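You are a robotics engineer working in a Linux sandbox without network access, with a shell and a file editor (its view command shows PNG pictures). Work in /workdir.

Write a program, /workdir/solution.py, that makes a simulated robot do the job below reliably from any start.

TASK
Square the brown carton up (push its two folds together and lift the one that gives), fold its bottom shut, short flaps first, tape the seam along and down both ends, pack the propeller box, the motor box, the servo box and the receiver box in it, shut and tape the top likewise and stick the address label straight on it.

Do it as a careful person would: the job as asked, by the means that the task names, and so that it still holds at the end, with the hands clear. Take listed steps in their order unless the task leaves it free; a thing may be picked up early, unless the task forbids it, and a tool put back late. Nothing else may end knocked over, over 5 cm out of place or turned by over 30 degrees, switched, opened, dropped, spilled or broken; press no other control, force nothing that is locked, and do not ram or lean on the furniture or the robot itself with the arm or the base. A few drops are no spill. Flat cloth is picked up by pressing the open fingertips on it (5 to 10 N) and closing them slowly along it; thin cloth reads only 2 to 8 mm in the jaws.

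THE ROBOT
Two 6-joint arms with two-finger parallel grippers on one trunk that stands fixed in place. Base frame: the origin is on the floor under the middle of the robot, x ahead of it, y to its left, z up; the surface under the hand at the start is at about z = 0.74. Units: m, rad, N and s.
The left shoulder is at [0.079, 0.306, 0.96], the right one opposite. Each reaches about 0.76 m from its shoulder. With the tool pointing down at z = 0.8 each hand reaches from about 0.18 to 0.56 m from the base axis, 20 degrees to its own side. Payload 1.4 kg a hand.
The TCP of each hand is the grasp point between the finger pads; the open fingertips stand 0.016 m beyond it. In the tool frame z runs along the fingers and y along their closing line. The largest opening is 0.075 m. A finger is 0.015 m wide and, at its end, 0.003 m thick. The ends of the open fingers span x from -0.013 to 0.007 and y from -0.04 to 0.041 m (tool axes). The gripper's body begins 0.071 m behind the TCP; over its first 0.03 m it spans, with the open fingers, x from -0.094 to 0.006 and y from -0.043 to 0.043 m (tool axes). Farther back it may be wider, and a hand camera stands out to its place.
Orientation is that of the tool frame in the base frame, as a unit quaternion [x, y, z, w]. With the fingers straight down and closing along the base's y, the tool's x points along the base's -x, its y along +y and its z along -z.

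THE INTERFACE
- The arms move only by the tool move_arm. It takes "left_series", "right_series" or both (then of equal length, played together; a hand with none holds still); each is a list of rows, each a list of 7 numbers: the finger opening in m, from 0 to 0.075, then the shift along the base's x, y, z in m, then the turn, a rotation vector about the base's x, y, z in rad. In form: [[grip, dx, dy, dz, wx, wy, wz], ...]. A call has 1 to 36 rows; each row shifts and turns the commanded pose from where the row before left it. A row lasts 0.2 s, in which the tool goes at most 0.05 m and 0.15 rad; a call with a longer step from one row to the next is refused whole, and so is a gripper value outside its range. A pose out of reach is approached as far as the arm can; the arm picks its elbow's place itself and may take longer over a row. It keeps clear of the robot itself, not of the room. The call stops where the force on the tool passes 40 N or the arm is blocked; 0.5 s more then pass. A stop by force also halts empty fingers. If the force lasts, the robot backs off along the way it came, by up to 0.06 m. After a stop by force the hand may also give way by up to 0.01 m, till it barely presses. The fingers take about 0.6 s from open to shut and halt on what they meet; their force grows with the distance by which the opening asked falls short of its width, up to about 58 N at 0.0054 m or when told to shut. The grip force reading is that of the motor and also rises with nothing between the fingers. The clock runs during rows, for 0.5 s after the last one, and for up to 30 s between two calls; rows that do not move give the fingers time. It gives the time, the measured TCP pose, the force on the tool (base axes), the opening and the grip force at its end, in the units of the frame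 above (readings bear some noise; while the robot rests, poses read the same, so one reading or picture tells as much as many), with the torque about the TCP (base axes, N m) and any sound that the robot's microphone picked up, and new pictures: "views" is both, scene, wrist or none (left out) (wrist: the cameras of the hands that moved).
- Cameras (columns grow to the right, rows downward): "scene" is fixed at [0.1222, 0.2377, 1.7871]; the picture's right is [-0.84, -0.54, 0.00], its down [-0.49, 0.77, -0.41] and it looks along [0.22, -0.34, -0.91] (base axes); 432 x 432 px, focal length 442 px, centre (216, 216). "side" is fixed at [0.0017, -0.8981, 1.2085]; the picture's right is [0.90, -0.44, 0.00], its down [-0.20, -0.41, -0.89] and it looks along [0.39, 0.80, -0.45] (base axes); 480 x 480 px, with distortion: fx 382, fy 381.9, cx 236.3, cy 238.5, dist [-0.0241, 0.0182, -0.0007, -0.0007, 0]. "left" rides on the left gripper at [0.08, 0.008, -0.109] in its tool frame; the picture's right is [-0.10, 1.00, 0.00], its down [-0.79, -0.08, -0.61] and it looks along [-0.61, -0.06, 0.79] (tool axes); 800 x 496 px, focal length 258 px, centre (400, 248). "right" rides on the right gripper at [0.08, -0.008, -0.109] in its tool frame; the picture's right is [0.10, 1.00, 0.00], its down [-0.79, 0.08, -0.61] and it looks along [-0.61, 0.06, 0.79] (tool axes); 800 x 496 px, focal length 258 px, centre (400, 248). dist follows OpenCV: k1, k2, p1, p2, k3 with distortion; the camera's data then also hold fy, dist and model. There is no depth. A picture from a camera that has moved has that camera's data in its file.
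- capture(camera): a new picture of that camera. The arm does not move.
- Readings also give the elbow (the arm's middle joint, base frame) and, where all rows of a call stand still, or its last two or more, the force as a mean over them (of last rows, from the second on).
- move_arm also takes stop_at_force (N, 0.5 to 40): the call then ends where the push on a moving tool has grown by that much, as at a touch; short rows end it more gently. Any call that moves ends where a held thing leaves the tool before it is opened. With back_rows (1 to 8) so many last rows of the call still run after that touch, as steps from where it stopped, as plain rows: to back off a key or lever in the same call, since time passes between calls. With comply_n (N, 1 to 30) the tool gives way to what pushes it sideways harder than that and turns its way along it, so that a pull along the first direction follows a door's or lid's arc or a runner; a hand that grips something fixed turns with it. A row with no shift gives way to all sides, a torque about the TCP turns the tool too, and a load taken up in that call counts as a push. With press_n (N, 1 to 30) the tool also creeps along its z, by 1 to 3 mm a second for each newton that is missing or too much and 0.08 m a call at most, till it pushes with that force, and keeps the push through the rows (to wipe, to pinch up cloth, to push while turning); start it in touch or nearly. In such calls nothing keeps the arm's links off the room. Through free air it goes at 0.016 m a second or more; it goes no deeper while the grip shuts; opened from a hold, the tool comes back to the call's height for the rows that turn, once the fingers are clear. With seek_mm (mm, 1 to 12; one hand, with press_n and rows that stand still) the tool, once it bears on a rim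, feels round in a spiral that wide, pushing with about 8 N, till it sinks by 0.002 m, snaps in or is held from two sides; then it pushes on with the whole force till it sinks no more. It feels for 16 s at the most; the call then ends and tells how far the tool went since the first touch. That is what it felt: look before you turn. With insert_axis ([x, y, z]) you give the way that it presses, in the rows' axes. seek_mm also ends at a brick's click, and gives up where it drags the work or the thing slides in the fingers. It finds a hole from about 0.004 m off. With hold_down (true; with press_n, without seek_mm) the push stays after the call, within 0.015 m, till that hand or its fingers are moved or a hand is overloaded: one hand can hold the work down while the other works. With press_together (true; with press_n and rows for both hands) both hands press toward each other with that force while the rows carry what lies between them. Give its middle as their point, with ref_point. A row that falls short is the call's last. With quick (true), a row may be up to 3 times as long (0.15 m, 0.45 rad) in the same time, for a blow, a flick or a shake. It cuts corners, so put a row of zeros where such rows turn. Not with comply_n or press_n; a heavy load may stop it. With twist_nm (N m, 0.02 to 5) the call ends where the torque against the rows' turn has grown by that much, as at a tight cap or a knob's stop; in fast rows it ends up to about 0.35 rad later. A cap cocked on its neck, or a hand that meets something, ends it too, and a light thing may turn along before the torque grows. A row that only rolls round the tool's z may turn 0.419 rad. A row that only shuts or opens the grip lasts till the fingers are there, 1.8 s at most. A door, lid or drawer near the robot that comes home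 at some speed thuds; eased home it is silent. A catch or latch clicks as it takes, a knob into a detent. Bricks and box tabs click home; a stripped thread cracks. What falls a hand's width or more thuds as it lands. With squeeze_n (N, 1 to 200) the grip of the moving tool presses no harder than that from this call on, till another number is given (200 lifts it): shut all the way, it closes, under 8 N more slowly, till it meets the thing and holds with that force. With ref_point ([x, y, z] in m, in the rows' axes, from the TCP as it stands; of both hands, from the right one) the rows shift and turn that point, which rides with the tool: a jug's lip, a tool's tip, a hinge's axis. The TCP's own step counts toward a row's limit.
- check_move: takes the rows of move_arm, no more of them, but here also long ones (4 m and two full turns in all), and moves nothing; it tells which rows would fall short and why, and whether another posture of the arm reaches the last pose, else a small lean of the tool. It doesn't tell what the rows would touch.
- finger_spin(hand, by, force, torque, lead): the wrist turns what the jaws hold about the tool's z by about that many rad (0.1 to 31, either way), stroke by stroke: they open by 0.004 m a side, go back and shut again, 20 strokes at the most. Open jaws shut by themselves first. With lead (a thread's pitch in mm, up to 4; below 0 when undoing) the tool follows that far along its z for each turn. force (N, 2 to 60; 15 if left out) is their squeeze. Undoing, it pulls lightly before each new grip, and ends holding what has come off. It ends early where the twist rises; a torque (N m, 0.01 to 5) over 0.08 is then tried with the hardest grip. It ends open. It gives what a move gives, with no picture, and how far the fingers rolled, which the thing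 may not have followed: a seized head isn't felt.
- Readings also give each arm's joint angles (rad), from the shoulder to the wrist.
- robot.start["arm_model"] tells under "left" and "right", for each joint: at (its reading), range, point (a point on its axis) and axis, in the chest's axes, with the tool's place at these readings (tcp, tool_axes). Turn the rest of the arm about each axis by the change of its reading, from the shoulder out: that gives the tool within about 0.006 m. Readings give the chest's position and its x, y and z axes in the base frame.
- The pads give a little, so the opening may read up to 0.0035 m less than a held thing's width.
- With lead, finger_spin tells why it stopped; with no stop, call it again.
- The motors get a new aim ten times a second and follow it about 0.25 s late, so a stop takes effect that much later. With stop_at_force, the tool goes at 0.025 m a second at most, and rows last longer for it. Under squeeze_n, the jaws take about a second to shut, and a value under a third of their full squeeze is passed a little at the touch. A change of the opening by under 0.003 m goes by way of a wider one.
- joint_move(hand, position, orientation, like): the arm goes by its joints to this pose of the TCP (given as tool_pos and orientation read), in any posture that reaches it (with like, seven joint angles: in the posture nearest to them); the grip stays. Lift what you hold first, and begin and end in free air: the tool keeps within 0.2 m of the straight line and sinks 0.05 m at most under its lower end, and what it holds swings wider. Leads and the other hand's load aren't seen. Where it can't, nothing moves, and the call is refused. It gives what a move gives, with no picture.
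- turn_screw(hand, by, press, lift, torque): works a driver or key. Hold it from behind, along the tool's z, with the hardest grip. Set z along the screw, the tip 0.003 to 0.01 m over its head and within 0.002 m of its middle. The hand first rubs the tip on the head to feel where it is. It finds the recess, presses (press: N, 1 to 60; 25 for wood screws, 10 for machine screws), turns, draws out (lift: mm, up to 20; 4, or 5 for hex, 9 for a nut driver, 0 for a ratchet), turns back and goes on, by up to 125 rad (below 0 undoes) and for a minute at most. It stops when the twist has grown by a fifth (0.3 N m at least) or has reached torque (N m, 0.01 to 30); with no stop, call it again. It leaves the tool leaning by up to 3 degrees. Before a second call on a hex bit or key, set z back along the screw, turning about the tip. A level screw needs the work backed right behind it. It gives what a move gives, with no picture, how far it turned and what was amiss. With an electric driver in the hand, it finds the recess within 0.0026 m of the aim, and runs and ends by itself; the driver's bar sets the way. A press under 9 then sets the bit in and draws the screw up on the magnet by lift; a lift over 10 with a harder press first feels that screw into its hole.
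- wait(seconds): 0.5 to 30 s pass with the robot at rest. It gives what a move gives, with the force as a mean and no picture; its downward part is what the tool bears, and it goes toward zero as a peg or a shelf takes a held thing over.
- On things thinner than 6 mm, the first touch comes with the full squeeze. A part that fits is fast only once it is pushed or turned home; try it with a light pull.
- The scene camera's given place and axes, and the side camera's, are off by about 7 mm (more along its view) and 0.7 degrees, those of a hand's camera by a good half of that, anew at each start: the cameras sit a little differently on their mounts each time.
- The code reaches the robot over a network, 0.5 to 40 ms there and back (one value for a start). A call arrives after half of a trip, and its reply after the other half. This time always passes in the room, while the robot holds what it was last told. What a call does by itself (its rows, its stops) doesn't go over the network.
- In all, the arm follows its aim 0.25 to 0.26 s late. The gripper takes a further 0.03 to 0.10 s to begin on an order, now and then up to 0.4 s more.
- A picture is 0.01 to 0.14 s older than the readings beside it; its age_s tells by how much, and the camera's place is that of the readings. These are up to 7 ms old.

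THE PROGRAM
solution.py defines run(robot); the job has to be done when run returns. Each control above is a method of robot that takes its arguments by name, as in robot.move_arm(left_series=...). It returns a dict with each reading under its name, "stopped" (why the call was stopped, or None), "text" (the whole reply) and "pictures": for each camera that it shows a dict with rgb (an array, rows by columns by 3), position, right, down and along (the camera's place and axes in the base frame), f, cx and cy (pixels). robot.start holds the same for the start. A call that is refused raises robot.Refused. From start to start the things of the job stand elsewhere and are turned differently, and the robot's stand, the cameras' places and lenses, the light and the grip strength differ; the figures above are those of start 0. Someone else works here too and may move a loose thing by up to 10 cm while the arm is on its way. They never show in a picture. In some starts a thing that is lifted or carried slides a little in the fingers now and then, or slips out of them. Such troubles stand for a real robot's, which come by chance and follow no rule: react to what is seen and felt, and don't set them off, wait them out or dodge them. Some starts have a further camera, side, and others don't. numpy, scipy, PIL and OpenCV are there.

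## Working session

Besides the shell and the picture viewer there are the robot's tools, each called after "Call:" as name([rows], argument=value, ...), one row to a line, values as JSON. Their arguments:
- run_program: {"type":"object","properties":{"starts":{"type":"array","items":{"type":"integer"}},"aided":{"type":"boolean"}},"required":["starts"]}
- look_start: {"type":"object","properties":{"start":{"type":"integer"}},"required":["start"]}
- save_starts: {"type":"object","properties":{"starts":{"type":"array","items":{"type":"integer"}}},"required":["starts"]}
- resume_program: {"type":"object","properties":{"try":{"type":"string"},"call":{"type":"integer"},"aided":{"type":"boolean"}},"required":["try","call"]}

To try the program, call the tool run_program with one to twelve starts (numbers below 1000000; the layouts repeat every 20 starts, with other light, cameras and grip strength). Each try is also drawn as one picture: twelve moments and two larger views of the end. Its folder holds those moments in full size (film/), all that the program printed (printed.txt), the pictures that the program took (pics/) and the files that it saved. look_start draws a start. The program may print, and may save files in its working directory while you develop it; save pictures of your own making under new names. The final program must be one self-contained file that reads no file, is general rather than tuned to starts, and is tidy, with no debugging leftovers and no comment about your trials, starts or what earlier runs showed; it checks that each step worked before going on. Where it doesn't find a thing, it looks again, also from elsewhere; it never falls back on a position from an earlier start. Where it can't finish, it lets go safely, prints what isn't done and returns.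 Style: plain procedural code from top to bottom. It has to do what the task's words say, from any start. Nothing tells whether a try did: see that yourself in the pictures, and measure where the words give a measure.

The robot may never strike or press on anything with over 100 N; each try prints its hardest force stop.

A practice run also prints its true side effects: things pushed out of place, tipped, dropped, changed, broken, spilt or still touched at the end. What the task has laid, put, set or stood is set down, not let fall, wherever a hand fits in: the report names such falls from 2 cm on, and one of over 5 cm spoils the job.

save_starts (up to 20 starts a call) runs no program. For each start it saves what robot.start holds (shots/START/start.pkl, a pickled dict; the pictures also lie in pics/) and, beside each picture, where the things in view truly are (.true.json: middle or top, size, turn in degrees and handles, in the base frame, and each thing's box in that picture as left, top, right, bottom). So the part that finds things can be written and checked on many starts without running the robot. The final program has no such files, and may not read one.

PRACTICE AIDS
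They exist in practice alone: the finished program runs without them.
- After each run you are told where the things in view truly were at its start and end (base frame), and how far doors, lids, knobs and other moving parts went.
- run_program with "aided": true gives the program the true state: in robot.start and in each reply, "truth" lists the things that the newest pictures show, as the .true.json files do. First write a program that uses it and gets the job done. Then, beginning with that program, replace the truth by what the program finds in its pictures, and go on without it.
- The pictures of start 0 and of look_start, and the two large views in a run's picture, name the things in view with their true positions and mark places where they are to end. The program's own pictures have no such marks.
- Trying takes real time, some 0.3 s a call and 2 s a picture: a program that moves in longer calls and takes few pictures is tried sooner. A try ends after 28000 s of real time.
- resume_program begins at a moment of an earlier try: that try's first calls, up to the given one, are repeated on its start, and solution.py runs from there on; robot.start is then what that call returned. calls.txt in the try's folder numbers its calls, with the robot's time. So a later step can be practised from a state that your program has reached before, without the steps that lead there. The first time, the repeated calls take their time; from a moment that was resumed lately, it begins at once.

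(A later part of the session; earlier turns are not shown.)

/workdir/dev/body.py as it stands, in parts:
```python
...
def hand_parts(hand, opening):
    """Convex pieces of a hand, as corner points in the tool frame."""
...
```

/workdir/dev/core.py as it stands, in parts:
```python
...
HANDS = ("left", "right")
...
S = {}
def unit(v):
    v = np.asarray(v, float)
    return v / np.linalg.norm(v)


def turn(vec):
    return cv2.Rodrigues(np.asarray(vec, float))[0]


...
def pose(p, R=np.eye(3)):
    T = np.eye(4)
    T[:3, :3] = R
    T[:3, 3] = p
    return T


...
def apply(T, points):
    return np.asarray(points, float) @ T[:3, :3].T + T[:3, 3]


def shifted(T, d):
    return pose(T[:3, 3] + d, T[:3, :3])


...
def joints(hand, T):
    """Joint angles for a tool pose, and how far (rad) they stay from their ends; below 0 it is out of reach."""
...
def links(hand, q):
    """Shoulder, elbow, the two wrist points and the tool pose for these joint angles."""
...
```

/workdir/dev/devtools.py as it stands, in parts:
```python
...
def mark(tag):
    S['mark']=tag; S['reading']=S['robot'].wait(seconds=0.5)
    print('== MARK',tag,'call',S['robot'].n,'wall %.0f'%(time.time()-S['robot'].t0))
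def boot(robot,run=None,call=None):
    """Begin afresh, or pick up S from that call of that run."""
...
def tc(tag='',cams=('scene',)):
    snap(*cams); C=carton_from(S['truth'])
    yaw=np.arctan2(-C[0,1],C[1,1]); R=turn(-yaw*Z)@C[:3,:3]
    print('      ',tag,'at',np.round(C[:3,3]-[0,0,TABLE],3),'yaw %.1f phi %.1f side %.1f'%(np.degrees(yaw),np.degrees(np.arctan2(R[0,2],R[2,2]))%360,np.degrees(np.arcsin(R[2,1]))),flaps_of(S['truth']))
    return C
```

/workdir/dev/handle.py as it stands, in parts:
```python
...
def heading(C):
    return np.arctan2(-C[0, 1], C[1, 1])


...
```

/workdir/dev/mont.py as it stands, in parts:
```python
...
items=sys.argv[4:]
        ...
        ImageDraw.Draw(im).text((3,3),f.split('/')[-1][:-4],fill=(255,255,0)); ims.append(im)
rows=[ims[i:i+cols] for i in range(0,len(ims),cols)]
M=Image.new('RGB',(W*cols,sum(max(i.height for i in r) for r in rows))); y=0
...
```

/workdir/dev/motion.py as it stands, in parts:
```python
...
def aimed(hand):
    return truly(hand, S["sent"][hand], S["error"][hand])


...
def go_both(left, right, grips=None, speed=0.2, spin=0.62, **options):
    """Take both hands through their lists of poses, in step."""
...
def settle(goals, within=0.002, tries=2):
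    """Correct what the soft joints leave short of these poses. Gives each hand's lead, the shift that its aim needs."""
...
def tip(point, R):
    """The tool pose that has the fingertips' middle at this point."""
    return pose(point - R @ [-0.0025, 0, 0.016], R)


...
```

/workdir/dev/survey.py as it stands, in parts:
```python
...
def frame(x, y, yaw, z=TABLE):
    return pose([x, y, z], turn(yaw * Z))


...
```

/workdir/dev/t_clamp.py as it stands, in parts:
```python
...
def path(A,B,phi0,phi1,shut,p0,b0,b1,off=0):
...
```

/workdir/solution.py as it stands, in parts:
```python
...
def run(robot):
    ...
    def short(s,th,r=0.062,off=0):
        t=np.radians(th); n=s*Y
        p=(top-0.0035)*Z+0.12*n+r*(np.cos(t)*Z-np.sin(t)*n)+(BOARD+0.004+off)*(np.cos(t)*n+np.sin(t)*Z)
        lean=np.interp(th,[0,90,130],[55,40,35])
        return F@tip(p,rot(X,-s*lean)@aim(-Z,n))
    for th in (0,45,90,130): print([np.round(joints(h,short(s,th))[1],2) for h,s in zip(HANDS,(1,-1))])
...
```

Call:
resume_program(try="023_start2", call=114, aided=true)

```text
start 2: the program crashed; ended at 154 s after 1 calls; force stops 0; side effects: none; picture: runs/024_start2/film.png
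truly, at the start (base frame, m): brown carton middle [0.401, -0.038, 0.742], turned -103.0 degrees; propeller box middle [0.577, -0.165, 0.757], turned -105.0 degrees; brown carton inside top [0.357, -0.029, 0.828], turned -103.0 degrees; motor box middle [0.305, 0.18, 0.76], turned 82.0 degrees; servo box middle [0.456, 0.267, 0.758], turned -66.0 degrees; receiver box middle [0.465, 0.155, 0.753], turned 115.0 degrees; address label middle [0.581, 0.193, 0.815], turned -103.0 degrees; brown carton back bottom flap middle [0.272, -0.184, 0.752], turned to 0.0 degrees (shut 90.0, open 0.0); brown carton back wall middle [0.364, -0.204, 0.752], turned to 178.0 degrees (shut 90.0, open 0.0); brown carton front bottom flap middle [0.309, -0.018, 0.742], turned to 0.0 degrees (shut 90.0, open 0.0); brown carton right bottom flap middle [0.268, -0.219, 0.745], turned to -0.0 degrees (shut 90.0, open 0.0); brown carton left bottom flap middle [0.321, 0.016, 0.749], turned to 0.0 degrees (shut 90.0, open 0.0); brown carton right wall middle [0.356, -0.239, 0.745], turned to 2.0 degrees (shut 90.0, open 0.0); brown carton left wall middle [0.409, -0.004, 0.749], turned to 2.0 degrees (shut 90.0, open 0.0); brown carton back top flap middle [0.455, -0.225, 0.752], turned to 0.0 degrees (shut 90.0, open 0.0); brown carton front top flap middle [0.493, -0.059, 0.742], turned to 0.0 degrees (shut 90.0, open 0.0)
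truly, at the end (base frame, m): brown carton middle [0.274, -0.127, 0.876], turned -95.0 degrees; propeller box middle [0.577, -0.165, 0.757], turned -105.0 degrees; brown carton inside top [0.36, -0.135, 0.921], turned -95.0 degrees; motor box middle [0.305, 0.18, 0.76], turned 82.0 degrees; servo box middle [0.456, 0.267, 0.758], turned -66.0 degrees; receiver box middle [0.465, 0.155, 0.753], turned 115.0 degrees; address label middle [0.581, 0.193, 0.815], turned -103.0 degrees; red tape gun middle [0.34, -0.461, 0.769], turned -3.0 degrees; brown carton right bottom flap middle [0.35, -0.25, 0.966], turned to -0.0 degrees (shut 90.0, open 0.0); brown carton right wall middle [0.351, -0.25, 0.876], turned to 93.9 degrees (shut 90.0, open 0.0); brown carton right top flap middle [0.35, -0.25, 0.787], turned to -0.0 degrees (shut 90.0, open 0.0); brown carton front bottom flap middle [0.274, -0.128, 0.97], turned to 0.6 degrees (shut 90.0, open 0.0); folded t-shirt middle [0.063, -0.777, 0.769], turned 169.0 degrees; brown carton back bottom flap middle [0.447, -0.13, 0.97], turned to 0.0 degrees (shut 90.0, open 0.0); folded t-shirt middle [0.072, -0.782, 0.749], turned 166.0 degrees; brown carton front top flap middle [0.275, -0.128, 0.783], turned to 1.7 degrees (shut 90.0, open 0.0)
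truly, parts that move: brown carton back bottom flap turns from 90 (shut) to 0 (open) degrees: 0 at the start, 0 to 0 on the way, 0 at the end; brown carton back wall turns from 90 (shut) to 0 (open) degrees: 178 at the start, 83.6 to 178 on the way, 86.1 at the end; brown carton front bottom flap turns from 90 (shut) to 0 (open) degrees: 0 at the start, 0 to 0.6 on the way, 0.6 at the end; brown carton right bottom flap turns from 90 (shut) to 0 (open) degrees: -0 at the start, -0 to -0 on the way, -0 at the end; brown carton left bottom flap turns from 90 (shut) to 0 (open) degrees: 0 at the start, 0 to 0 on the way, -0 at the end; brown carton right wall turns from 90 (shut) to 0 (open) degrees: 2 at the start, 2 to 96.4 on the way, 93.9 at the end; brown carton left wall turns from 90 (shut) to 0 (open) degrees: 2 at the start, 2 to 96.4 on the way, 93.9 at the end; brown carton back top flap turns from 90 (shut) to 0 (open) degrees: 0 at the start, 0 to 0 on the way, 0 at the end
Traceback (most recent call last):
  File "solution.py", line 13, in run
    go_both([short(1,0,off=0.06)],[short(-1,0,off=0.06)],{'left':0,'right':0})
    ~~~~~~~^^^^^^^^^^^^^^^^^^^^^^^^^^^^^^^^^^^^^^^^^^^^^^^^^^^^^^^^^^^^^^^^^^^
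  File "/workdir/dev/motion.py", line 102, in go_both
    return play(paths, grips, **options)
  File "/workdir/dev/motion.py", line 69, in play
    raise Trouble(f"the {h} hand cannot reach that far")
motion.Trouble: the right hand cannot reach that far
```

```bash
cd /workdir; dev/L; python3 dev/mont.py L 4 380 side:100,60,400,360
```

```text
resumed; off by [array([0.3, 0.4, 0.2]), array([ 0.1, -0.2, -0.3])]
       start at [ 0.359 -0.129  0.136] yaw -2.9 phi 180.1 side -0.3 FT=2 RW=94
[np.float64(0.71), np.float64(-0.01)]
[np.float64(0.86), np.float64(0.29)]
[np.float64(0.84), np.float64(0.54)]
[np.float64(0.88), np.float64(0.67)]Traceback (most recent call last):
    fh = fp.fileno()
         ^^^^^^^^^
AttributeError: '_idat' object has no attribute 'fileno'

During handling of the above exception, another exception occurred:

Traceback (most recent call last):
  File "/workdir/dev/mont.py", line 24, in <module>
    M.save('/workdir/tmp/m.png'); print(M.size)
    ~~~~~~^^^^^^^^^^^^^^^^^^^^^^
ValueError: cannot write empty image
```

View /workdir/tmp/m.png

```bash
cd /workdir; sed -i 's/rot(X,-s\*lean)@aim(-Z,n))/rot(X,-s*lean)@aim(-Z,n-(0.3 if s>0 else 1)*X))/' solution.py
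```

```text
(no output)
```

Call:
resume_program(try="023_start2", call=114, aided=true)

```text
start 2: the program crashed; ended at 154 s after 1 calls; force stops 0; side effects: none; picture: runs/025_start2/film.png
truly, at the start (base frame, m): brown carton middle [0.401, -0.038, 0.742], turned -103.0 degrees; propeller box middle [0.577, -0.165, 0.757], turned -105.0 degrees; brown carton inside top [0.357, -0.029, 0.828], turned -103.0 degrees; motor box middle [0.305, 0.18, 0.76], turned 82.0 degrees; servo box middle [0.456, 0.267, 0.758], turned -66.0 degrees; receiver box middle [0.465, 0.155, 0.753], turned 115.0 degrees; address label middle [0.581, 0.193, 0.815], turned -103.0 degrees; brown carton back bottom flap middle [0.272, -0.184, 0.752], turned to 0.0 degrees (shut 90.0, open 0.0); brown carton back wall middle [0.364, -0.204, 0.752], turned to 178.0 degrees (shut 90.0, open 0.0); brown carton front bottom flap middle [0.309, -0.018, 0.742], turned to 0.0 degrees (shut 90.0, open 0.0); brown carton right bottom flap middle [0.268, -0.219, 0.745], turned to -0.0 degrees (shut 90.0, open 0.0); brown carton left bottom flap middle [0.321, 0.016, 0.749], turned to 0.0 degrees (shut 90.0, open 0.0); brown carton right wall middle [0.356, -0.239, 0.745], turned to 2.0 degrees (shut 90.0, open 0.0); brown carton left wall middle [0.409, -0.004, 0.749], turned to 2.0 degrees (shut 90.0, open 0.0); brown carton back top flap middle [0.455, -0.225, 0.752], turned to 0.0 degrees (shut 90.0, open 0.0); brown carton front top flap middle [0.493, -0.059, 0.742], turned to 0.0 degrees (shut 90.0, open 0.0)
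truly, at the end (base frame, m): brown carton middle [0.274, -0.127, 0.876], turned -95.0 degrees; propeller box middle [0.577, -0.165, 0.757], turned -105.0 degrees; brown carton inside top [0.36, -0.135, 0.921], turned -95.0 degrees; motor box middle [0.305, 0.18, 0.76], turned 82.0 degrees; servo box middle [0.456, 0.267, 0.758], turned -66.0 degrees; receiver box middle [0.465, 0.155, 0.753], turned 115.0 degrees; address label middle [0.581, 0.193, 0.815], turned -103.0 degrees; red tape gun middle [0.34, -0.461, 0.769], turned -3.0 degrees; brown carton right bottom flap middle [0.35, -0.25, 0.966], turned to -0.0 degrees (shut 90.0, open 0.0); brown carton right wall middle [0.351, -0.25, 0.876], turned to 93.9 degrees (shut 90.0, open 0.0); brown carton right top flap middle [0.35, -0.25, 0.787], turned to -0.0 degrees (shut 90.0, open 0.0); brown carton front bottom flap middle [0.274, -0.128, 0.97], turned to 0.6 degrees (shut 90.0, open 0.0); folded t-shirt middle [0.063, -0.777, 0.769], turned 169.0 degrees; brown carton back bottom flap middle [0.447, -0.13, 0.97], turned to 0.0 degrees (shut 90.0, open 0.0); folded t-shirt middle [0.072, -0.782, 0.749], turned 166.0 degrees; brown carton front top flap middle [0.275, -0.128, 0.783], turned to 1.7 degrees (shut 90.0, open 0.0)
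truly, parts that move: brown carton back bottom flap turns from 90 (shut) to 0 (open) degrees: 0 at the start, 0 to 0 on the way, 0 at the end; brown carton back wall turns from 90 (shut) to 0 (open) degrees: 178 at the start, 178 to 178 on the way, 178 at the end; brown carton front bottom flap turns from 90 (shut) to 0 (open) degrees: 0 at the start, 0 to 0.6 on the way, 0.6 at the end; brown carton right bottom flap turns from 90 (shut) to 0 (open) degrees: -0 at the start, -0 to -0 on the way, -0 at the end; brown carton left bottom flap turns from 90 (shut) to 0 (open) degrees: 0 at the start, 0 to 0 on the way, 0 at the end; brown carton right wall turns from 90 (shut) to 0 (open) degrees: 2 at the start, 2 to 93.9 on the way, 93.9 at the end; brown carton left wall turns from 90 (shut) to 0 (open) degrees: 2 at the start, 2 to 2 on the way, 2 at the end; brown carton back top flap turns from 90 (shut) to 0 (open) degrees: 0 at the start, 0 to 0 on the way, 0 at the end
Traceback (most recent call last):
  File "solution.py", line 13, in run
    go_both([short(1,0,off=0.06)],[short(-1,0,off=0.06)],{'left':0,'right':0})
    ~~~~~~~^^^^^^^^^^^^^^^^^^^^^^^^^^^^^^^^^^^^^^^^^^^^^^^^^^^^^^^^^^^^^^^^^^^
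  File "/workdir/dev/motion.py", line 102, in go_both
    return play(paths, grips, **options)
  File "/workdir/dev/motion.py", line 69, in play
    raise Trouble(f"the {h} hand cannot reach that far")
motion.Trouble: the right hand cannot reach that far
```

```bash
cd /workdir; dev/L; python3 dev/mont.py L 4 380 side:100,60,400,360
```

```text
resumed; off by [array([0.3, 0.4, 0.2]), array([ 0.1, -0.2, -0.3])]
       start at [ 0.359 -0.129  0.136] yaw -2.9 phi 180.1 side -0.3 FT=2 RW=94
[np.float64(0.7), np.float64(0.0)]
[np.float64(0.83), np.float64(0.28)]
[np.float64(0.82), np.float64(0.52)]
[np.float64(0.86), np.float64(0.65)]Traceback (most recent call last):
    fh = fp.fileno()
         ^^^^^^^^^
AttributeError: '_idat' object has no attribute 'fileno'

During handling of the above exception, another exception occurred:

Traceback (most recent call last):
  File "/workdir/dev/mont.py", line 24, in <module>
    M.save('/workdir/tmp/m.png'); print(M.size)
    ~~~~~~^^^^^^^^^^^^^^^^^^^^^^
ValueError: cannot write empty image
```

View /workdir/tmp/m.png

```bash
cd /workdir; cat > dev/dry.py <<'EOF'
"""dry.py RUN CALL: run solution.py against a robot that tracks perfectly and sees nothing new."""
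import sys,os,pickle,glob,runpy
sys.path.insert(0,'/workdir/dev')
from devtools import *
run,call=sys.argv[1],int(sys.argv[2])
last={};truth=None
with open(sorted(glob.glob(f'/workdir/runs/{run}*'))[0]+'/log.pkl','rb') as f:
    while True:
        e=pickle.load(f); last.update({k:v for k,v in e[3].items() if k!='pictures'})
        if e[0]==call: break
class Fake:
    Refused=ValueError
    def __init__(s):
        s.start=dict(last,pictures={},stopped=None,text=''); s.T={h:e[4]['sent'][h] for h in HANDS}; s.r=dict(s.start); s.r.pop('heard',None)
    def move_arm(s,**kw):
        for h in HANDS:
            for row in kw.get(h+'_series',[]):
                s.T[h]=pose(s.T[h][:3,3]+row[1:4],turn(row[4:])@s.T[h][:3,:3]); s.r[h+'_finger_gap']=row[0]
            s.r[h+'_tool_pos']=list(s.T[h][:3,3]); s.r[h+'_orientation']=list(Rotation.from_matrix(s.T[h][:3,:3]).as_quat())
        s.r['t']=round(s.r['t']+0.5+0.2*max(len(kw.get(h+'_series',[])) for h in HANDS),1)
        return dict(s.r)
    def wait(s,seconds): return dict(s.r)
    def capture(s,camera): return dict(pictures={},truth=last['truth'])
os.makedirs('/workdir/tmp/dry',exist_ok=True); os.chdir('/workdir/tmp/dry')
if os.path.exists('log.pkl'): os.remove('log.pkl')
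out=sys.stdout
try:
    runpy.run_path('/workdir/solution.py')['run'](Fake()); print('dry run ok, t =',S['reading']['t'],file=out)
except BaseException:
    sys.stdout.flush(); print(open('log.txt').read()[-1500:],file=out); raise
EOF
sed -i 's|raise Trouble(f"the {h} hand cannot reach that far")|raise Trouble(f"the {h} hand cannot reach that far {min((joints(h, T)[1], i, len(path), list(joints(h, T)[0].round(2))) for i, T in enumerate(path))}")|' dev/motion.py
cat > dev/V <<'EOF'
#!/bin/bash
cd /workdir; dev/L; python3 dev/mont.py L "$@" 2>&1 | tail -1
EOF
chmod +x dev/V; sed -i 's/^rows=\[ims/ims=ims or [Image.new("RGB",(W,20))]\nrows=[ims/' dev/mont.py
python3 dev/dry.py 023 114 2>&1 | tail -8
```

```text
resumed; off by [array([0., 0., 0.]), array([0., 0., 0.])]
    pics 115 ('scene',)
       start at [ 0.359 -0.129  0.136] yaw -3.0 phi 180.2 side -0.3 FT=2 RW=94
[np.float64(0.7), np.float64(0.0)]
[np.float64(0.83), np.float64(0.28)]
[np.float64(0.82), np.float64(0.52)]
[np.float64(0.85), np.float64(0.65)]
```

```bash
cd /workdir; python3 dev/dry.py 023 114 2>&1 | grep -i "trouble\|Error"|tail -3
```

```text
    raise Trouble(f"the {h} hand cannot reach that far {min((joints(h, T)[1], i, len(path), list(joints(h, T)[0].round(2))) for i, T in enumerate(path))}")
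motion.Trouble: the right hand cannot reach that far (np.float64(-0.21477307455097217), 12, 13, [np.float64(-0.45), np.float64(0.43), np.float64(1.46), np.float64(1.75), np.float64(0.86), np.float64(-1.42)])
```

```bash
cd /workdir; sed -i 's/rot(X,-s\*lean)@aim(-Z,n-(0.3 if s>0 else 1)\*X))/rot(Z,s*np.interp(th,[0,90],[20,10]))@rot(X,-s*lean)@aim(-Z,n-(0.3 if s>0 else 0.5)*X))/' solution.py;  python3 dev/dry.py 023 114 2>&1 | tail -3 | cut -c1-300
```

```text
dry run ok, t = 168.6
```

Call:
resume_program(try="023_start2", call=114, aided=true)

```text
start 2: the program ran to its end; ended at 193 s after 22 calls; force stops 0; side effects: none; picture: runs/026_start2/film.png
truly, at the start (base frame, m): brown carton middle [0.401, -0.038, 0.742], turned -103.0 degrees; propeller box middle [0.577, -0.165, 0.757], turned -105.0 degrees; brown carton inside top [0.357, -0.029, 0.828], turned -103.0 degrees; motor box middle [0.305, 0.18, 0.76], turned 82.0 degrees; servo box middle [0.456, 0.267, 0.758], turned -66.0 degrees; receiver box middle [0.465, 0.155, 0.753], turned 115.0 degrees; address label middle [0.581, 0.193, 0.815], turned -103.0 degrees; brown carton back bottom flap middle [0.272, -0.184, 0.752], turned to 0.0 degrees (shut 90.0, open 0.0); brown carton back wall middle [0.364, -0.204, 0.752], turned to 178.0 degrees (shut 90.0, open 0.0); brown carton front bottom flap middle [0.309, -0.018, 0.742], turned to 0.0 degrees (shut 90.0, open 0.0); brown carton right bottom flap middle [0.268, -0.219, 0.745], turned to -0.0 degrees (shut 90.0, open 0.0); brown carton left bottom flap middle [0.321, 0.016, 0.749], turned to 0.0 degrees (shut 90.0, open 0.0); brown carton right wall middle [0.356, -0.239, 0.745], turned to 2.0 degrees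 (shut 90.0, open 0.0); brown carton left wall middle [0.409, -0.004, 0.749], turned to 2.0 degrees (shut 90.0, open 0.0); brown carton back top flap middle [0.455, -0.225, 0.752], turned to 0.0 degrees (shut 90.0, open 0.0); brown carton front top flap middle [0.493, -0.059, 0.742], turned to 0.0 degrees (shut 90.0, open 0.0)
truly, at the end (base frame, m): brown carton middle [0.279, -0.12, 0.876], turned -96.0 degrees; propeller box middle [0.577, -0.165, 0.757], turned -105.0 degrees; brown carton inside top [0.365, -0.13, 0.921], turned -96.0 degrees; motor box middle [0.305, 0.18, 0.76], turned 82.0 degrees; servo box middle [0.456, 0.267, 0.758], turned -66.0 degrees; receiver box middle [0.465, 0.155, 0.753], turned 115.0 degrees; address label middle [0.581, 0.193, 0.815], turned -103.0 degrees; brown carton left bottom flap middle [0.376, -0.043, 0.944], turned to 61.2 degrees (shut 90.0, open 0.0); brown carton right bottom flap middle [0.356, -0.21, 0.943], turned to 62.8 degrees (shut 90.0, open 0.0); brown carton left wall middle [0.379, -0.006, 0.876], turned to 91.9 degrees (shut 90.0, open 0.0); brown carton right wall middle [0.353, -0.248, 0.876], turned to 91.9 degrees (shut 90.0, open 0.0); brown carton front bottom flap middle [0.278, -0.12, 0.97], turned to -1.2 degrees (shut 90.0, open 0.0); brown carton back bottom flap middle [0.454, -0.133, 0.97], turned to -1.5 degrees (shut 90.0, open 0.0); brown carton back wall middle [0.452, -0.133, 0.876], turned to 88.1 degrees (shut 90.0, open 0.0); brown carton left top flap middle [0.379, -0.006, 0.787], turned to -0.0 degrees (shut 90.0, open 0.0); brown carton right top flap middle [0.353, -0.248, 0.787], turned to -0.0 degrees (shut 90.0, open 0.0)
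truly, parts that move: brown carton back bottom flap turns from 90 (shut) to 0 (open) degrees: 0 at the start, -1.5 to 0 on the way, -1.5 at the end; brown carton back wall turns from 90 (shut) to 0 (open) degrees: 178 at the start, 86.1 to 178 on the way, 88.1 at the end; brown carton front bottom flap turns from 90 (shut) to 0 (open) degrees: 0 at the start, -1.3 to 0.6 on the way, -1.2 at the end; brown carton right bottom flap turns from 90 (shut) to 0 (open) degrees: -0 at the start, -0 to 123.2 on the way, 62.8 at the end; brown carton left bottom flap turns from 90 (shut) to 0 (open) degrees: 0 at the start, 0 to 120.1 on the way, 61.2 at the end; brown carton right wall turns from 90 (shut) to 0 (open) degrees: 2 at the start, 2 to 93.9 on the way, 91.9 at the end; brown carton left wall turns from 90 (shut) to 0 (open) degrees: 2 at the start, 2 to 93.9 on the way, 91.9 at the end; brown carton back top flap turns from 90 (shut) to 0 (open) degrees: 0 at the start, 0 to 0 on the way, 0 at the end
```

```bash
cd /workdir; dev/V 4 380 side:100,60,400,360
```

```text
resumed; off by [array([0.3, 0.4, 0.2]), array([ 0.1, -0.2, -0.3])]
       start at [ 0.359 -0.129  0.136] yaw -2.9 phi 180.1 side -0.3 FT=2 RW=94
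[np.float64(0.97), np.float64(0.46)]
[np.float64(1.05), np.float64(0.58)]
[np.float64(0.95), np.float64(0.68)]
[np.float64(0.97), np.float64(0.79)]
#116 t=156.8 L e=[ 0  6 -2] a=3.0 F=[-2  2  0] g=0.0 R e=[-5 -3  0] a=2.2 F=[-1  1  1] g=0.0002 
#117 t=157.6 L e=[3 4 0] a=3.4 F=[0 0 2] g=0.0 R e=[-5 -3  0] a=1.7 F=[-3  2 -1] g=0.0002 
#118 t=158.3 L e=[7 1 3] a=3.3 F=[ 0 -1  1] g=0.0 
       ready at [ 0.36  -0.128  0.136] yaw -3.7 phi 180.0 side -0.0 BW=86 LW=94 RW=94
#120 t=160.4 L e=[6 4 1] a=2.8 F=[-2  5 -1] g=0.0 R e=[-5 -1  3] a=0.8 F=[-1 -4  1] g=0.0002 
       (0, 10, 20) at [ 0.365 -0.125  0.136] yaw -5.3 phi 180.0 side -0.0 BW=87 LB=15 LW=93 RB=13 RW=93
#122 t=161.9 L e=[6 5 3] a=2.7 F=[-1  6  2] g=0.0 R e=[-5 -2  5] a=1.2 F=[-1 -4  5] g=0.0002 
       (35, 50) at [ 0.365 -0.126  0.136] yaw -5.3 phi 180.0 side -0.0 BW=87 LB=42 LW=93 RB=39 RW=93
#124 t=163.3 L e=[5 0 6] a=2.0 F=[-2  6  3] g=0.0 R e=[-4  1  7] a=1.1 F=[ 0 -1  5] g=0.0002 
       (70, 90) at [ 0.366 -0.127  0.136] yaw -5.5 phi 180.0 side 0.0 BB=-2 BW=88 LB=83 LW=92 RB=81 RW=92
#126 t=165.3 L e=[ 3  4 -3] a=2.9 F=[ 2 -2  1] g=0.0 R e=[-2 -3  0] a=1.8 F=[0 0 0] g=0.0002 
       released at [ 0.366 -0.127  0.136] yaw -5.5 phi 180.0 side 0.0 BB=-2 BW=88 LB=40 LW=92 RB=39 RW=92
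#128 t=167.7 L e=[ 4 -6  9] a=2.1 F=[-1  0  5] g=0.0 R e=[-5  4  8] a=1.6 F=[0 0 4] g=0.0002 
       110 at [ 0.366 -0.127  0.136] yaw -5.6 phi 180.0 side 0.0 BB=-2 BW=88 LB=99 LW=92 RB=101 RW=92
#130 t=168.7 L e=[ 4 -9 10] a=2.6 F=[-1 -1  3] g=0.0 R e=[-6  7  9] a=2.1 F=[0 2 4] g=0.0002 
       135 at [ 0.366 -0.127  0.136] yaw -5.6 phi 180.0 side 0.0 BB=-2 BW=88 LB=120 LW=92 RB=123 RW=92
#132 t=171.1 L e=[ 5  2 -2] a=3.1 F=[ 2 -2  2] g=0.0 R e=[-2 -4  0] a=1.7 F=[-2  1 -2] g=0.0002 
       released at [ 0.366 -0.127  0.136] yaw -5.7 phi 180.0 side -0.0 BB=-2 BW=88 LB=61 LW=92 RB=63 RW=92
       later at [ 0.366 -0.127  0.136] yaw -5.7 phi 180.0 side -0.0 BB=-2 BW=88 LB=61 LW=92 RB=63 RW=92
#136 t=192.7 
== MARK short done call 136 wall 30
(1520, 760)
```

View /workdir/tmp/m.png

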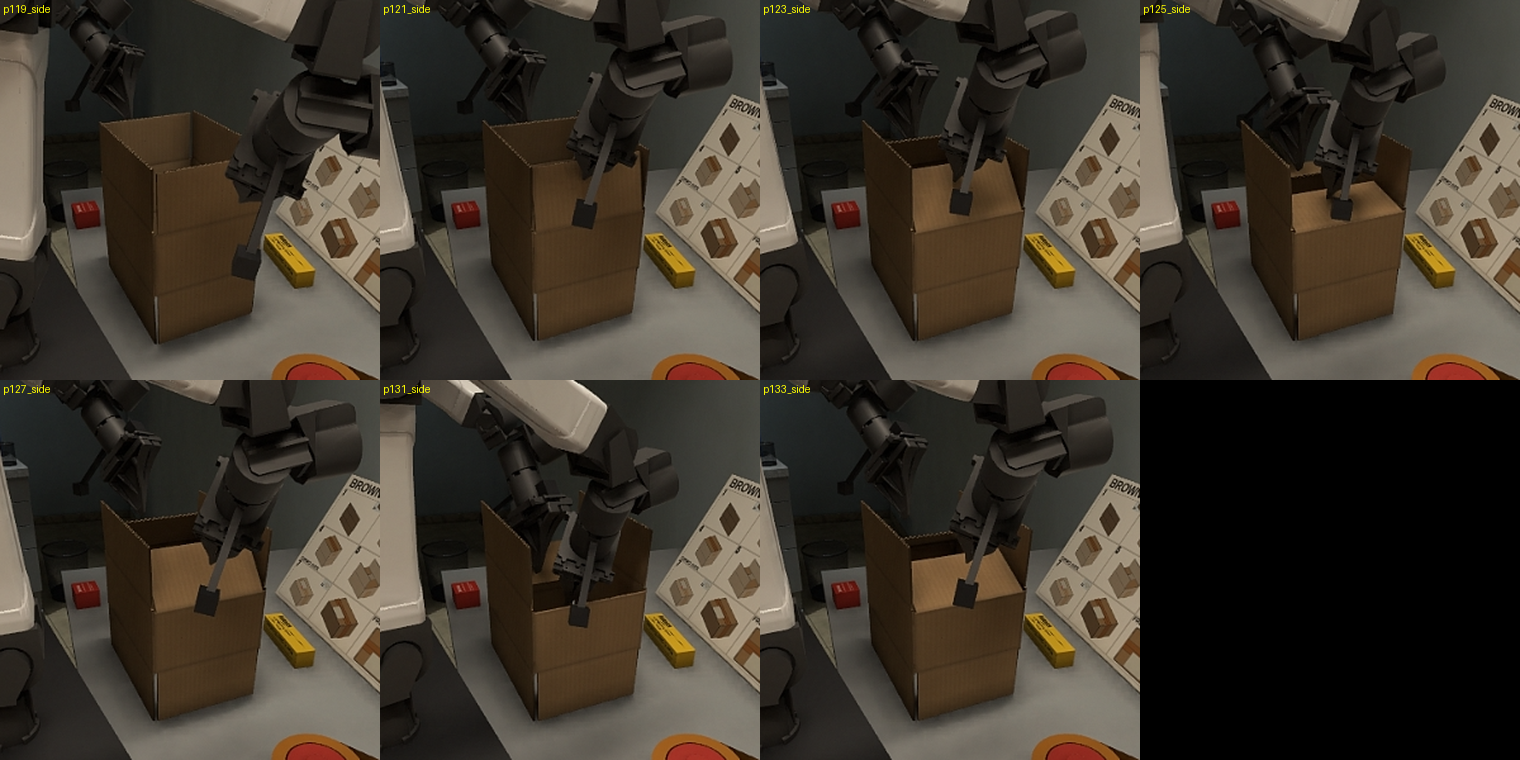

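```bash
cd /workdir; cat > dev/clear.py <<'EOF'
from handle import *
from functools import lru_cache

def dots(parts, step=0.008):
    out=[]
    for P in parts:
        for i in range(len(P)):
            for j in range(i):
                out.append(np.linspace(P[i],P[j],int(np.linalg.norm(P[i]-P[j])/step)+2))
    P=np.vstack(out); return P[np.unique((P/0.006).round(),axis=0,return_index=True)[1]]
@lru_cache(None)
def hand_dots(hand,g): return dots(hand_parts(hand,g))
def box(T,lo,hi): return (inv(T@pose((np.add(lo,hi))/2)),np.abs(np.subtract(hi,lo))/2)
def sdf(P,b):
    d=np.abs(apply(b[0],P))-b[1]
    return np.linalg.norm(np.maximum(d,0),axis=1)+np.minimum(d.max(1),0)
def carton_boxes(F,top,near=0,far=0,left=0,right=0,solid=False):
    B=[]
    for n,half,w,L,z,th in ((-X,0.085,0.117,0.0853,top,near),(X,0.085,0.117,0.0853,top,far),(Y,0.12,0.082,0.0888,top-0.0035,left),(-Y,0.12,0.082,0.0888,top-0.0035,right)):
        H=F@pose(half*n+z*Z,np.column_stack([n,np.cross(Z,n),Z]))
        B.append(box(H,(0,-w-0.005,-z),(BOARD,w+0.005,0)))
        B.append(box(H@pose([0,0,0],rot(Y,-th)),(0,-w,0),(BOARD,w,L)))
    return B
WORLD=[box(np.eye(4),(-0.07,-0.44,0.79),(0.158,0.44,0.862)),box(np.eye(4),(-1,-1,0.6),(1,1,0.74))]
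def arm_balls(hand,T,g):
    """spheres along the arm behind the hand"""
    q=joints(hand,T)[0]; sh,el,f,s,_=links(hand,q); out=-np.cross(turn(q[0]*Z)@Y,unit(s-f))
    return np.vstack([np.linspace(sh,el,5),np.linspace(el,f,6),[s,s+0.06*out,(f+s)/2]]),np.r_[[0.045]*5,[0.045]*6,0.033,0.035,0.035]
def clear(hand,T,g,boxes,skip=-0.005):
    """least distance of the hand behind its tips, and the arm, from the boxes"""
    D=hand_dots(hand,g); P=apply(T,D[D[:,2]<skip]); C,r=arm_balls(hand,T,g)
    return min(min(sdf(P,b).min(),(sdf(C[2:],b)-r[2:]).min()) for b in boxes)
def between(L,R,gl,gr):
    from scipy.spatial import cKDTree
    A=apply(L,hand_dots('left',gl)); B=apply(R,hand_dots('right',gr))
    (a,ra),(b,rb)=arm_balls('left',L,gl),arm_balls('right',R,gr)
    d=cKDTree(A).query(B[::3])[0].min()
    d=min(d,(np.linalg.norm(a[:,None]-b,axis=2)-ra[:,None]-rb).min(),(np.linalg.norm(a[:,None]-B[::5],axis=2)-ra[:,None]).min(),(np.linalg.norm(b[:,None]-A[::5],axis=2)-rb[:,None]).min())
    return d
def axes(az,lean,roll):
    """fingers leaning by lean toward azimuth az; roll 0 has the camera beneath/behind"""
    return rot(Z,az)@rot(Y,-lean)@aim(-Z,-X)@rot(Z,roll)
EOF
cat > dev/t_long.py <<'EOF'
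from clear import *
import itertools
np.set_printoptions(precision=2,suppress=True,linewidth=200)
def longp(top,s,th,r=0.06,y=0,off=0):
    t=np.radians(th); n=s*X
    return top*Z+0.085*n+y*Y+r*(np.cos(t)*Z-np.sin(t)*n)+(BOARD+0.005+off)*(np.cos(t)*n+np.sin(t)*Z)
spots=[(0.35,-0.12),(0.35,-0.21),(0.42,-0.12),(0.42,-0.21)]
import sys
yaw=float(sys.argv[1])
for h in HANDS:
  for s in (-1,1):
    for th in (0,45,90):
        res=[]
        for az,lean,roll in itertools.product(range(-180,180,15),(15,30,45,60,75),range(-90,91,45)):
            R=axes(az,lean,roll); rm=9
            for top in (0.1863,0.1045):
              for x,y in spots:
                F=frame(x,y,np.radians(yaw)); rm=min(rm,joints(h,F@tip(longp(top,s,th),R))[1])
                if rm<0.03: break
            if rm<0.03: continue
            c=min(clear(h,frame(*spots[0],np.radians(yaw))@tip(longp(top,s,th),R),0,carton_boxes(frame(*spots[0],np.radians(yaw)),top,th,th,90,90)+WORLD,-0.02) for top in (0.1863,0.1045))
            if c>0.004: res.append((round(min(rm,0.4)+min(c,0.02)*15,2),az,lean,roll,round(rm,2),round(c*1e3)))
        res.sort(reverse=True); print(h,'near' if s<0 else 'far',th,len(res),' '.join('(%d,%d,%d|%.2f,%d)'%r[1:] for r in res[:7]))
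EOF
cd dev; time python3 t_long.py 10
```

```text
left near 0 30 (-30,75,90|0.43,22) (-30,60,90|0.42,25) (-45,75,90|0.68,22) (-45,60,90|0.82,19) (-45,60,45|0.85,18) (-30,60,45|0.34,26) (-30,60,-45|0.55,15)
left near 45 55 (-30,75,90|0.50,20) (-30,60,90|0.50,32) (-30,60,45|0.40,34) (-30,60,-45|0.65,20) (-45,75,45|0.72,24) (-45,60,90|0.79,27) (-45,60,45|0.92,29)
left near 90 55 (-30,45,-45|0.43,21) (-45,45,90|0.53,24) (-45,45,-45|0.65,22) (-60,45,90|0.59,24) (-60,45,45|0.56,22) (-60,45,0|0.47,26) (-60,45,-45|0.68,22)
left far 0 7 (-30,75,45|0.61,16) (-45,75,45|0.76,7) (-45,60,90|0.58,6) (-45,60,45|0.32,4) (-45,60,0|0.31,5) (-30,60,90|0.09,11) (-30,60,0|0.04,12)
left far 45 17 (-90,60,45|0.74,7) (-105,75,0|0.47,6) (-90,60,-90|0.39,6) (-60,45,-90|0.38,6) (-90,60,0|0.37,5) (-105,60,45|0.33,8) (-60,45,90|0.35,6)
left far 90 51 (-60,45,90|0.51,24) (-60,45,-90|0.42,24) (-75,45,45|0.41,22) (-75,45,-90|0.50,24) (-45,45,-45|0.39,22) (-60,45,-45|0.37,22) (-45,45,90|0.36,24)
right near 0 135 (0,30,-90|0.43,20) (15,30,-45|0.48,18) (-15,30,45|0.44,18) (0,30,45|0.47,18) (0,30,0|0.52,18) (0,30,-45|0.51,18) (-15,45,0|0.37,23)
right near 45 152 (60,45,45|0.51,22) (60,45,0|0.51,25) (60,30,45|0.42,25) (60,30,0|0.43,28) (45,45,90|0.42,20) (45,45,45|0.49,26) (45,45,0|0.47,31)
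right near 90 161 (75,45,90|0.42,24) (75,45,45|0.42,22) (75,45,0|0.45,26) (75,30,90|0.40,32) (75,30,45|0.40,31) (75,30,0|0.43,34) (60,45,90|0.59,24)
right far 0 79 (0,60,-90|0.39,19) (15,60,-45|0.44,18) (-15,60,45|0.46,18) (0,60,90|0.32,19) (0,45,-90|0.63,14) (30,60,-45|0.48,12) (15,45,-45|0.72,13)
right far 45 112 (15,15,-90|0.37,20) (15,15,90|0.37,20) (0,30,45|0.73,15) (0,30,0|0.67,15) (0,30,-45|0.68,15) (45,30,0|0.54,15) (30,30,0|0.65,14)
right far 90 164 (75,45,0|0.43,26) (60,45,90|0.71,24) (60,45,45|0.71,22) (60,45,0|0.74,25) (60,30,90|0.53,32) (60,30,45|0.52,31) (60,30,0|0.56,34)
real	0m25.554s
user	0m25.394s
sys	0m0.105s
```

```bash
cd /workdir; cat > solution.py <<'EOF'
import sys; sys.path.insert(0,'/workdir/dev')
from devtools import *
from clear import *
def run(robot):
    boot(robot,'026',136)
    C=tc('start'); F=frame(*C[:2,3],heading(C)); top=0.1863
    def long(s,th,r=0.062,off=0):
        t=np.radians(th); n=s*X
        p=top*Z+0.085*n+(0.05 if s>0 else 0.0)*Y+r*(np.cos(t)*Z-np.sin(t)*n)+(BOARD+0.004+off)*(np.cos(t)*n+np.sin(t)*Z)
        R=axes(np.interp(th,[0,90],[-100,-90]),np.interp(th,[0,90],[60,40]),0) if s>0 else axes(np.interp(th,[0,90],[30,60]),np.interp(th,[0,90],[40,35]),0)
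        return F@tip(p,R)
    L,R=long(1,0,off=0.02),long(-1,0,off=0.02)
    go_both([shifted(aimed('left'),[0,0.05,0.04]),shifted(L,[0,0.08,0.04]),L],[shifted(aimed('right'),[0,-0.06,0.03]),shifted(R,[-0.01,-0.16,0.02]),R])
    settle({'left':L,'right':R})
    tc('ready',('side',))
    for seq in ((0,10),(20,),(30,),(40,),(55,),(70,),(90,),(100,)):
        go_both([long(1,t) for t in seq],[long(-1,t) for t in seq],speed=0.05)
        tc(seq,('side','scene'))
    mark('long')
EOF
python3 dev/dry.py 026 136 2>&1 | tail -3 | cut -c1-300
```

```text
    pics 137 ('scene',)
       start at [ 0.366 -0.127  0.136] yaw -5.7 phi 180.0 side -0.0 BB=-2 BW=88 LB=61 LW=92 RB=63 RW=92
```

```bash
cd /workdir; sed -i 's/^    sys.stdout.flush(); print(open(.log.txt.).read()\[-1500:\],file=out); raise/    import traceback; sys.stdout.flush(); print(open("log.txt").read()[-600:],file=out); print(traceback.format_exc()[-900:].replace("np.float64",""),file=out); sys.exit(1)/' dev/dry.py; python3 dev/dry.py 026 136 2>&1 | tail -12 | cut -c1-300
```

```text
       start at [ 0.366 -0.127  0.136] yaw -5.7 phi 180.0 side -0.0 BB=-2 BW=88 LB=61 LW=92 RB=63 RW=92

~~~~~~~~~~~~~~~~~~~~~~~~~~~~~~~~~~^^^^^^^^
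  File "/workdir/solution.py", line 13, in run
    go_both([shifted(aimed('left'),[0,0.05,0.04]),shifted(L,[0,0.08,0.04]),L],[shifted(aimed('right'),[0,-0.06,0.03]),shifted(R,[-0.01,-0.16,0.02]),R])
    ~~~~~~~^^^^^^^^^^^^^^^^^^^^^^^^^^^^^^^^^^^^^^^^^^^^^^^^^^^^^^^^^^^^^^^^^^^^^^^^^^^^^^^^^^^^^^^^^^^^^^^^^^^^^^^^^^^^^^^^^^^^^^^^^^^^^^^^^^^^^^^^^^^^
  File "/workdir/dev/motion.py", line 102, in go_both
    return play(paths, grips, **options)
  File "/workdir/dev/motion.py", line 69, in play
    raise Trouble(f"the {h} hand cannot reach that far {min((joints(h, T)[1], i, len(path), list(joints(h, T)[0].round(2))) for i, T in enumerate(path))}")
motion.Trouble: the left hand cannot reach that far ((-0.32970337089233626), 8, 14, [(-0.37), (1.04), (0.24), (1.7), (-1.04), (1.39)])
```

```bash
cd /workdir; sed -i 's/shifted(L,\[0,0.08,0.04\]),L\]/shifted(L,[-0.005,0.11,0.0]),L]/; s/long(1,0,off=0.02)/long(1,0,off=0.012)/; s/\[-100,-90\]/[-95,-90]/; s/\[60,40\]/[65,40]/' solution.py; python3 dev/dry.py 026 136 2>&1 | tail -2 | cut -c1-300
```

```text
dry run ok, t = 203.6
```

Call:
resume_program(try="026_start2", call=136, aided=true)

```text
start 2: the program ran to its end; ended at 208 s after 30 calls; force stops 0; side effects: parcel front bottom is still touched; picture: runs/027_start2/film.png
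truly, at the start (base frame, m): brown carton middle [0.401, -0.038, 0.742], turned -103.0 degrees; propeller box middle [0.577, -0.165, 0.757], turned -105.0 degrees; brown carton inside top [0.357, -0.029, 0.828], turned -103.0 degrees; motor box middle [0.305, 0.18, 0.76], turned 82.0 degrees; servo box middle [0.456, 0.267, 0.758], turned -66.0 degrees; receiver box middle [0.465, 0.155, 0.753], turned 115.0 degrees; address label middle [0.581, 0.193, 0.815], turned -103.0 degrees; brown carton back bottom flap middle [0.272, -0.184, 0.752], turned to 0.0 degrees (shut 90.0, open 0.0); brown carton back wall middle [0.364, -0.204, 0.752], turned to 178.0 degrees (shut 90.0, open 0.0); brown carton front bottom flap middle [0.309, -0.018, 0.742], turned to 0.0 degrees (shut 90.0, open 0.0); brown carton right bottom flap middle [0.268, -0.219, 0.745], turned to -0.0 degrees (shut 90.0, open 0.0); brown carton left bottom flap middle [0.321, 0.016, 0.749], turned to 0.0 degrees (shut 90.0, open 0.0); brown carton right wall middle [0.356, -0.239, 0.745], turned to 2.0 degrees (shut 90.0, open 0.0); brown carton left wall middle [0.409, -0.004, 0.749], turned to 2.0 degrees (shut 90.0, open 0.0); brown carton back top flap middle [0.455, -0.225, 0.752], turned to 0.0 degrees (shut 90.0, open 0.0); brown carton front top flap middle [0.493, -0.059, 0.742], turned to 0.0 degrees (shut 90.0, open 0.0)
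truly, at the end (base frame, m): brown carton middle [0.354, -0.164, 0.876], turned -109.0 degrees; propeller box middle [0.577, -0.165, 0.757], turned -105.0 degrees; brown carton inside top [0.436, -0.192, 0.921], turned -109.0 degrees; motor box middle [0.305, 0.18, 0.76], turned 82.0 degrees; servo box middle [0.456, 0.267, 0.758], turned -66.0 degrees; receiver box middle [0.465, 0.155, 0.753], turned 115.0 degrees; address label middle [0.581, 0.193, 0.815], turned -103.0 degrees; brown carton front bottom flap middle [0.355, -0.164, 0.97], turned to 1.7 degrees (shut 90.0, open 0.0); brown carton left bottom flap middle [0.461, -0.114, 0.944], turned to 60.9 degrees (shut 90.0, open 0.0); brown carton left wall middle [0.475, -0.078, 0.876], turned to 88.3 degrees (shut 90.0, open 0.0); brown carton right bottom flap middle [0.41, -0.273, 0.943], turned to 62.5 degrees (shut 90.0, open 0.0); brown carton front top flap middle [0.349, -0.162, 0.782], turned to -8.2 degrees (shut 90.0, open 0.0); brown carton left top flap middle [0.475, -0.079, 0.786], turned to -0.0 degrees (shut 90.0, open 0.0); brown carton back bottom flap middle [0.518, -0.224, 0.97], turned to -1.3 degrees (shut 90.0, open 0.0); brown carton right wall middle [0.397, -0.309, 0.876], turned to 88.3 degrees (shut 90.0, open 0.0); brown carton back wall middle [0.517, -0.224, 0.876], turned to 91.7 degrees (shut 90.0, open 0.0)
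truly, parts that move: brown carton back bottom flap turns from 90 (shut) to 0 (open) degrees: 0 at the start, -1.5 to 0 on the way, -1.3 at the end; brown carton back wall turns from 90 (shut) to 0 (open) degrees: 178 at the start, 86.1 to 178 on the way, 91.7 at the end; brown carton front bottom flap turns from 90 (shut) to 0 (open) degrees: 0 at the start, -1.3 to 1.9 on the way, 1.7 at the end; brown carton right bottom flap turns from 90 (shut) to 0 (open) degrees: -0 at the start, -0 to 123.2 on the way, 62.5 at the end; brown carton left bottom flap turns from 90 (shut) to 0 (open) degrees: 0 at the start, 0 to 120.1 on the way, 60.9 at the end; brown carton right wall turns from 90 (shut) to 0 (open) degrees: 2 at the start, 2 to 93.9 on the way, 88.3 at the end; brown carton left wall turns from 90 (shut) to 0 (open) degrees: 2 at the start, 2 to 93.9 on the way, 88.3 at the end; brown carton back top flap turns from 90 (shut) to 0 (open) degrees: 0 at the start, 0 to 0 on the way, 0 at the end
```

```bash
cd /workdir; dev/V 5 300 side:100,60,400,360
```

```text
resumed; off by [array([0. , 0.4, 0.1]), array([0., 0., 0.])]
       start at [ 0.366 -0.127  0.136] yaw -5.7 phi 180.0 side -0.0 BB=-2 BW=88 LB=61 LW=92 RB=63 RW=92
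#138 t=196.0 L e=[1 1 3] a=2.1 F=[-4  3 -2] g=0.0001 R e=[-7 -3  0] a=3.0 F=[ 0 -1  0] g=0.0001 
#139 t=196.7 L e=[4 0 5] a=2.8 F=[-6  3 -1] g=0.0001 R e=[-6 -3  1] a=2.0 F=[0 1 1] g=0.0001 
#140 t=197.4 L e=[ 7 -1  5] a=3.1 F=[-5  2 -1] g=0.0001 
       ready at [ 0.358 -0.173  0.136] yaw -16.6 phi 180.1 side 0.2 BW=93 LB=61 LW=87 RB=63 RW=87
#142 t=198.9 L e=[2 0 0] a=1.2 F=[ 5 -2  1] g=0.0001 R e=[-5 -5  1] a=1.9 F=[-2 -2 -2] g=0.0001 
       (0, 10) at [ 0.36  -0.173  0.136] yaw -17.3 phi 180.2 side 0.2 BW=93 LB=61 LW=87 RB=63 RW=87
#145 t=199.9 L e=[ 5 -1  2] a=2.1 F=[ 5 -2  1] g=0.0001 R e=[-5 -4  1] a=1.8 F=[-2 -2 -2] g=0.0001 
       (20,) at [ 0.368 -0.174  0.136] yaw -19.0 phi 180.1 side 0.1 BW=92 LB=61 LW=88 RB=63 RW=88
#148 t=201.0 L e=[ 5 -2  2] a=2.6 F=[ 4 -1  1] g=0.0001 R e=[-6 -3  1] a=1.6 F=[-3  0 -1] g=0.0001 
       (30,) at [ 0.376 -0.176  0.136] yaw -20.5 phi 180.2 side 0.1 BW=92 LB=61 LW=88 RB=63 RW=88
#151 t=202.1 L e=[ 5 -2  2] a=2.7 F=[ 4 -2  1] g=0.0001 R e=[-6 -3  2] a=1.6 F=[-3  0 -1] g=0.0001 
       (40,) at [ 0.384 -0.177  0.136] yaw -22.2 phi 180.1 side 0.1 BW=92 FB=2 LB=61 LW=88 RB=63 RW=88
#154 t=203.2 L e=[ 4 -2  1] a=2.4 F=[ 4 -2  1] g=0.0001 R e=[-6 -3  2] a=1.6 F=[-2  0  0] g=0.0001 
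       (55,) at [ 0.398 -0.181  0.136] yaw -24.4 phi 180.1 side 0.1 BW=92 FB=2 LB=61 LW=88 RB=63 RW=88
#157 t=204.3 L e=[ 6 -3  2] a=2.8 F=[ 1  0 -1] g=0.0001 R e=[-6 -3  3] a=1.4 F=[-1  0  1] g=0.0001 
       (70,) at [ 0.409 -0.185  0.136] yaw -26.0 phi 180.1 side 0.1 BW=92 FB=2 LB=61 LW=88 RB=62 RW=88
#160 t=205.8 L e=[12 -2  9] a=4.6 F=[1 2 4] g=0.0001 R e=[-4 -4  6] a=1.7 F=[-6 -2 10] g=0.0001 
       (90,) at [ 0.427 -0.191  0.136] yaw -19.3 phi 180.1 side 0.1 BW=92 FT=-2 LB=61 LW=88 RB=62 RW=88
#163 t=206.9 L e=[22 -8 18] a=7.1 F=[ 4  5 14] g=0.0001 R e=[ 6 -6 11] a=4.1 F=[-6 -4 19] g=0.0001 
       (100,) at [ 0.436 -0.194  0.136] yaw -19.1 phi 179.9 side 0.1 BW=92 FB=2 FT=-8 LB=61 LW=88 RB=62 RW=88
#166 t=208.0 
== MARK long call 166 wall 27
(1500, 600)
```

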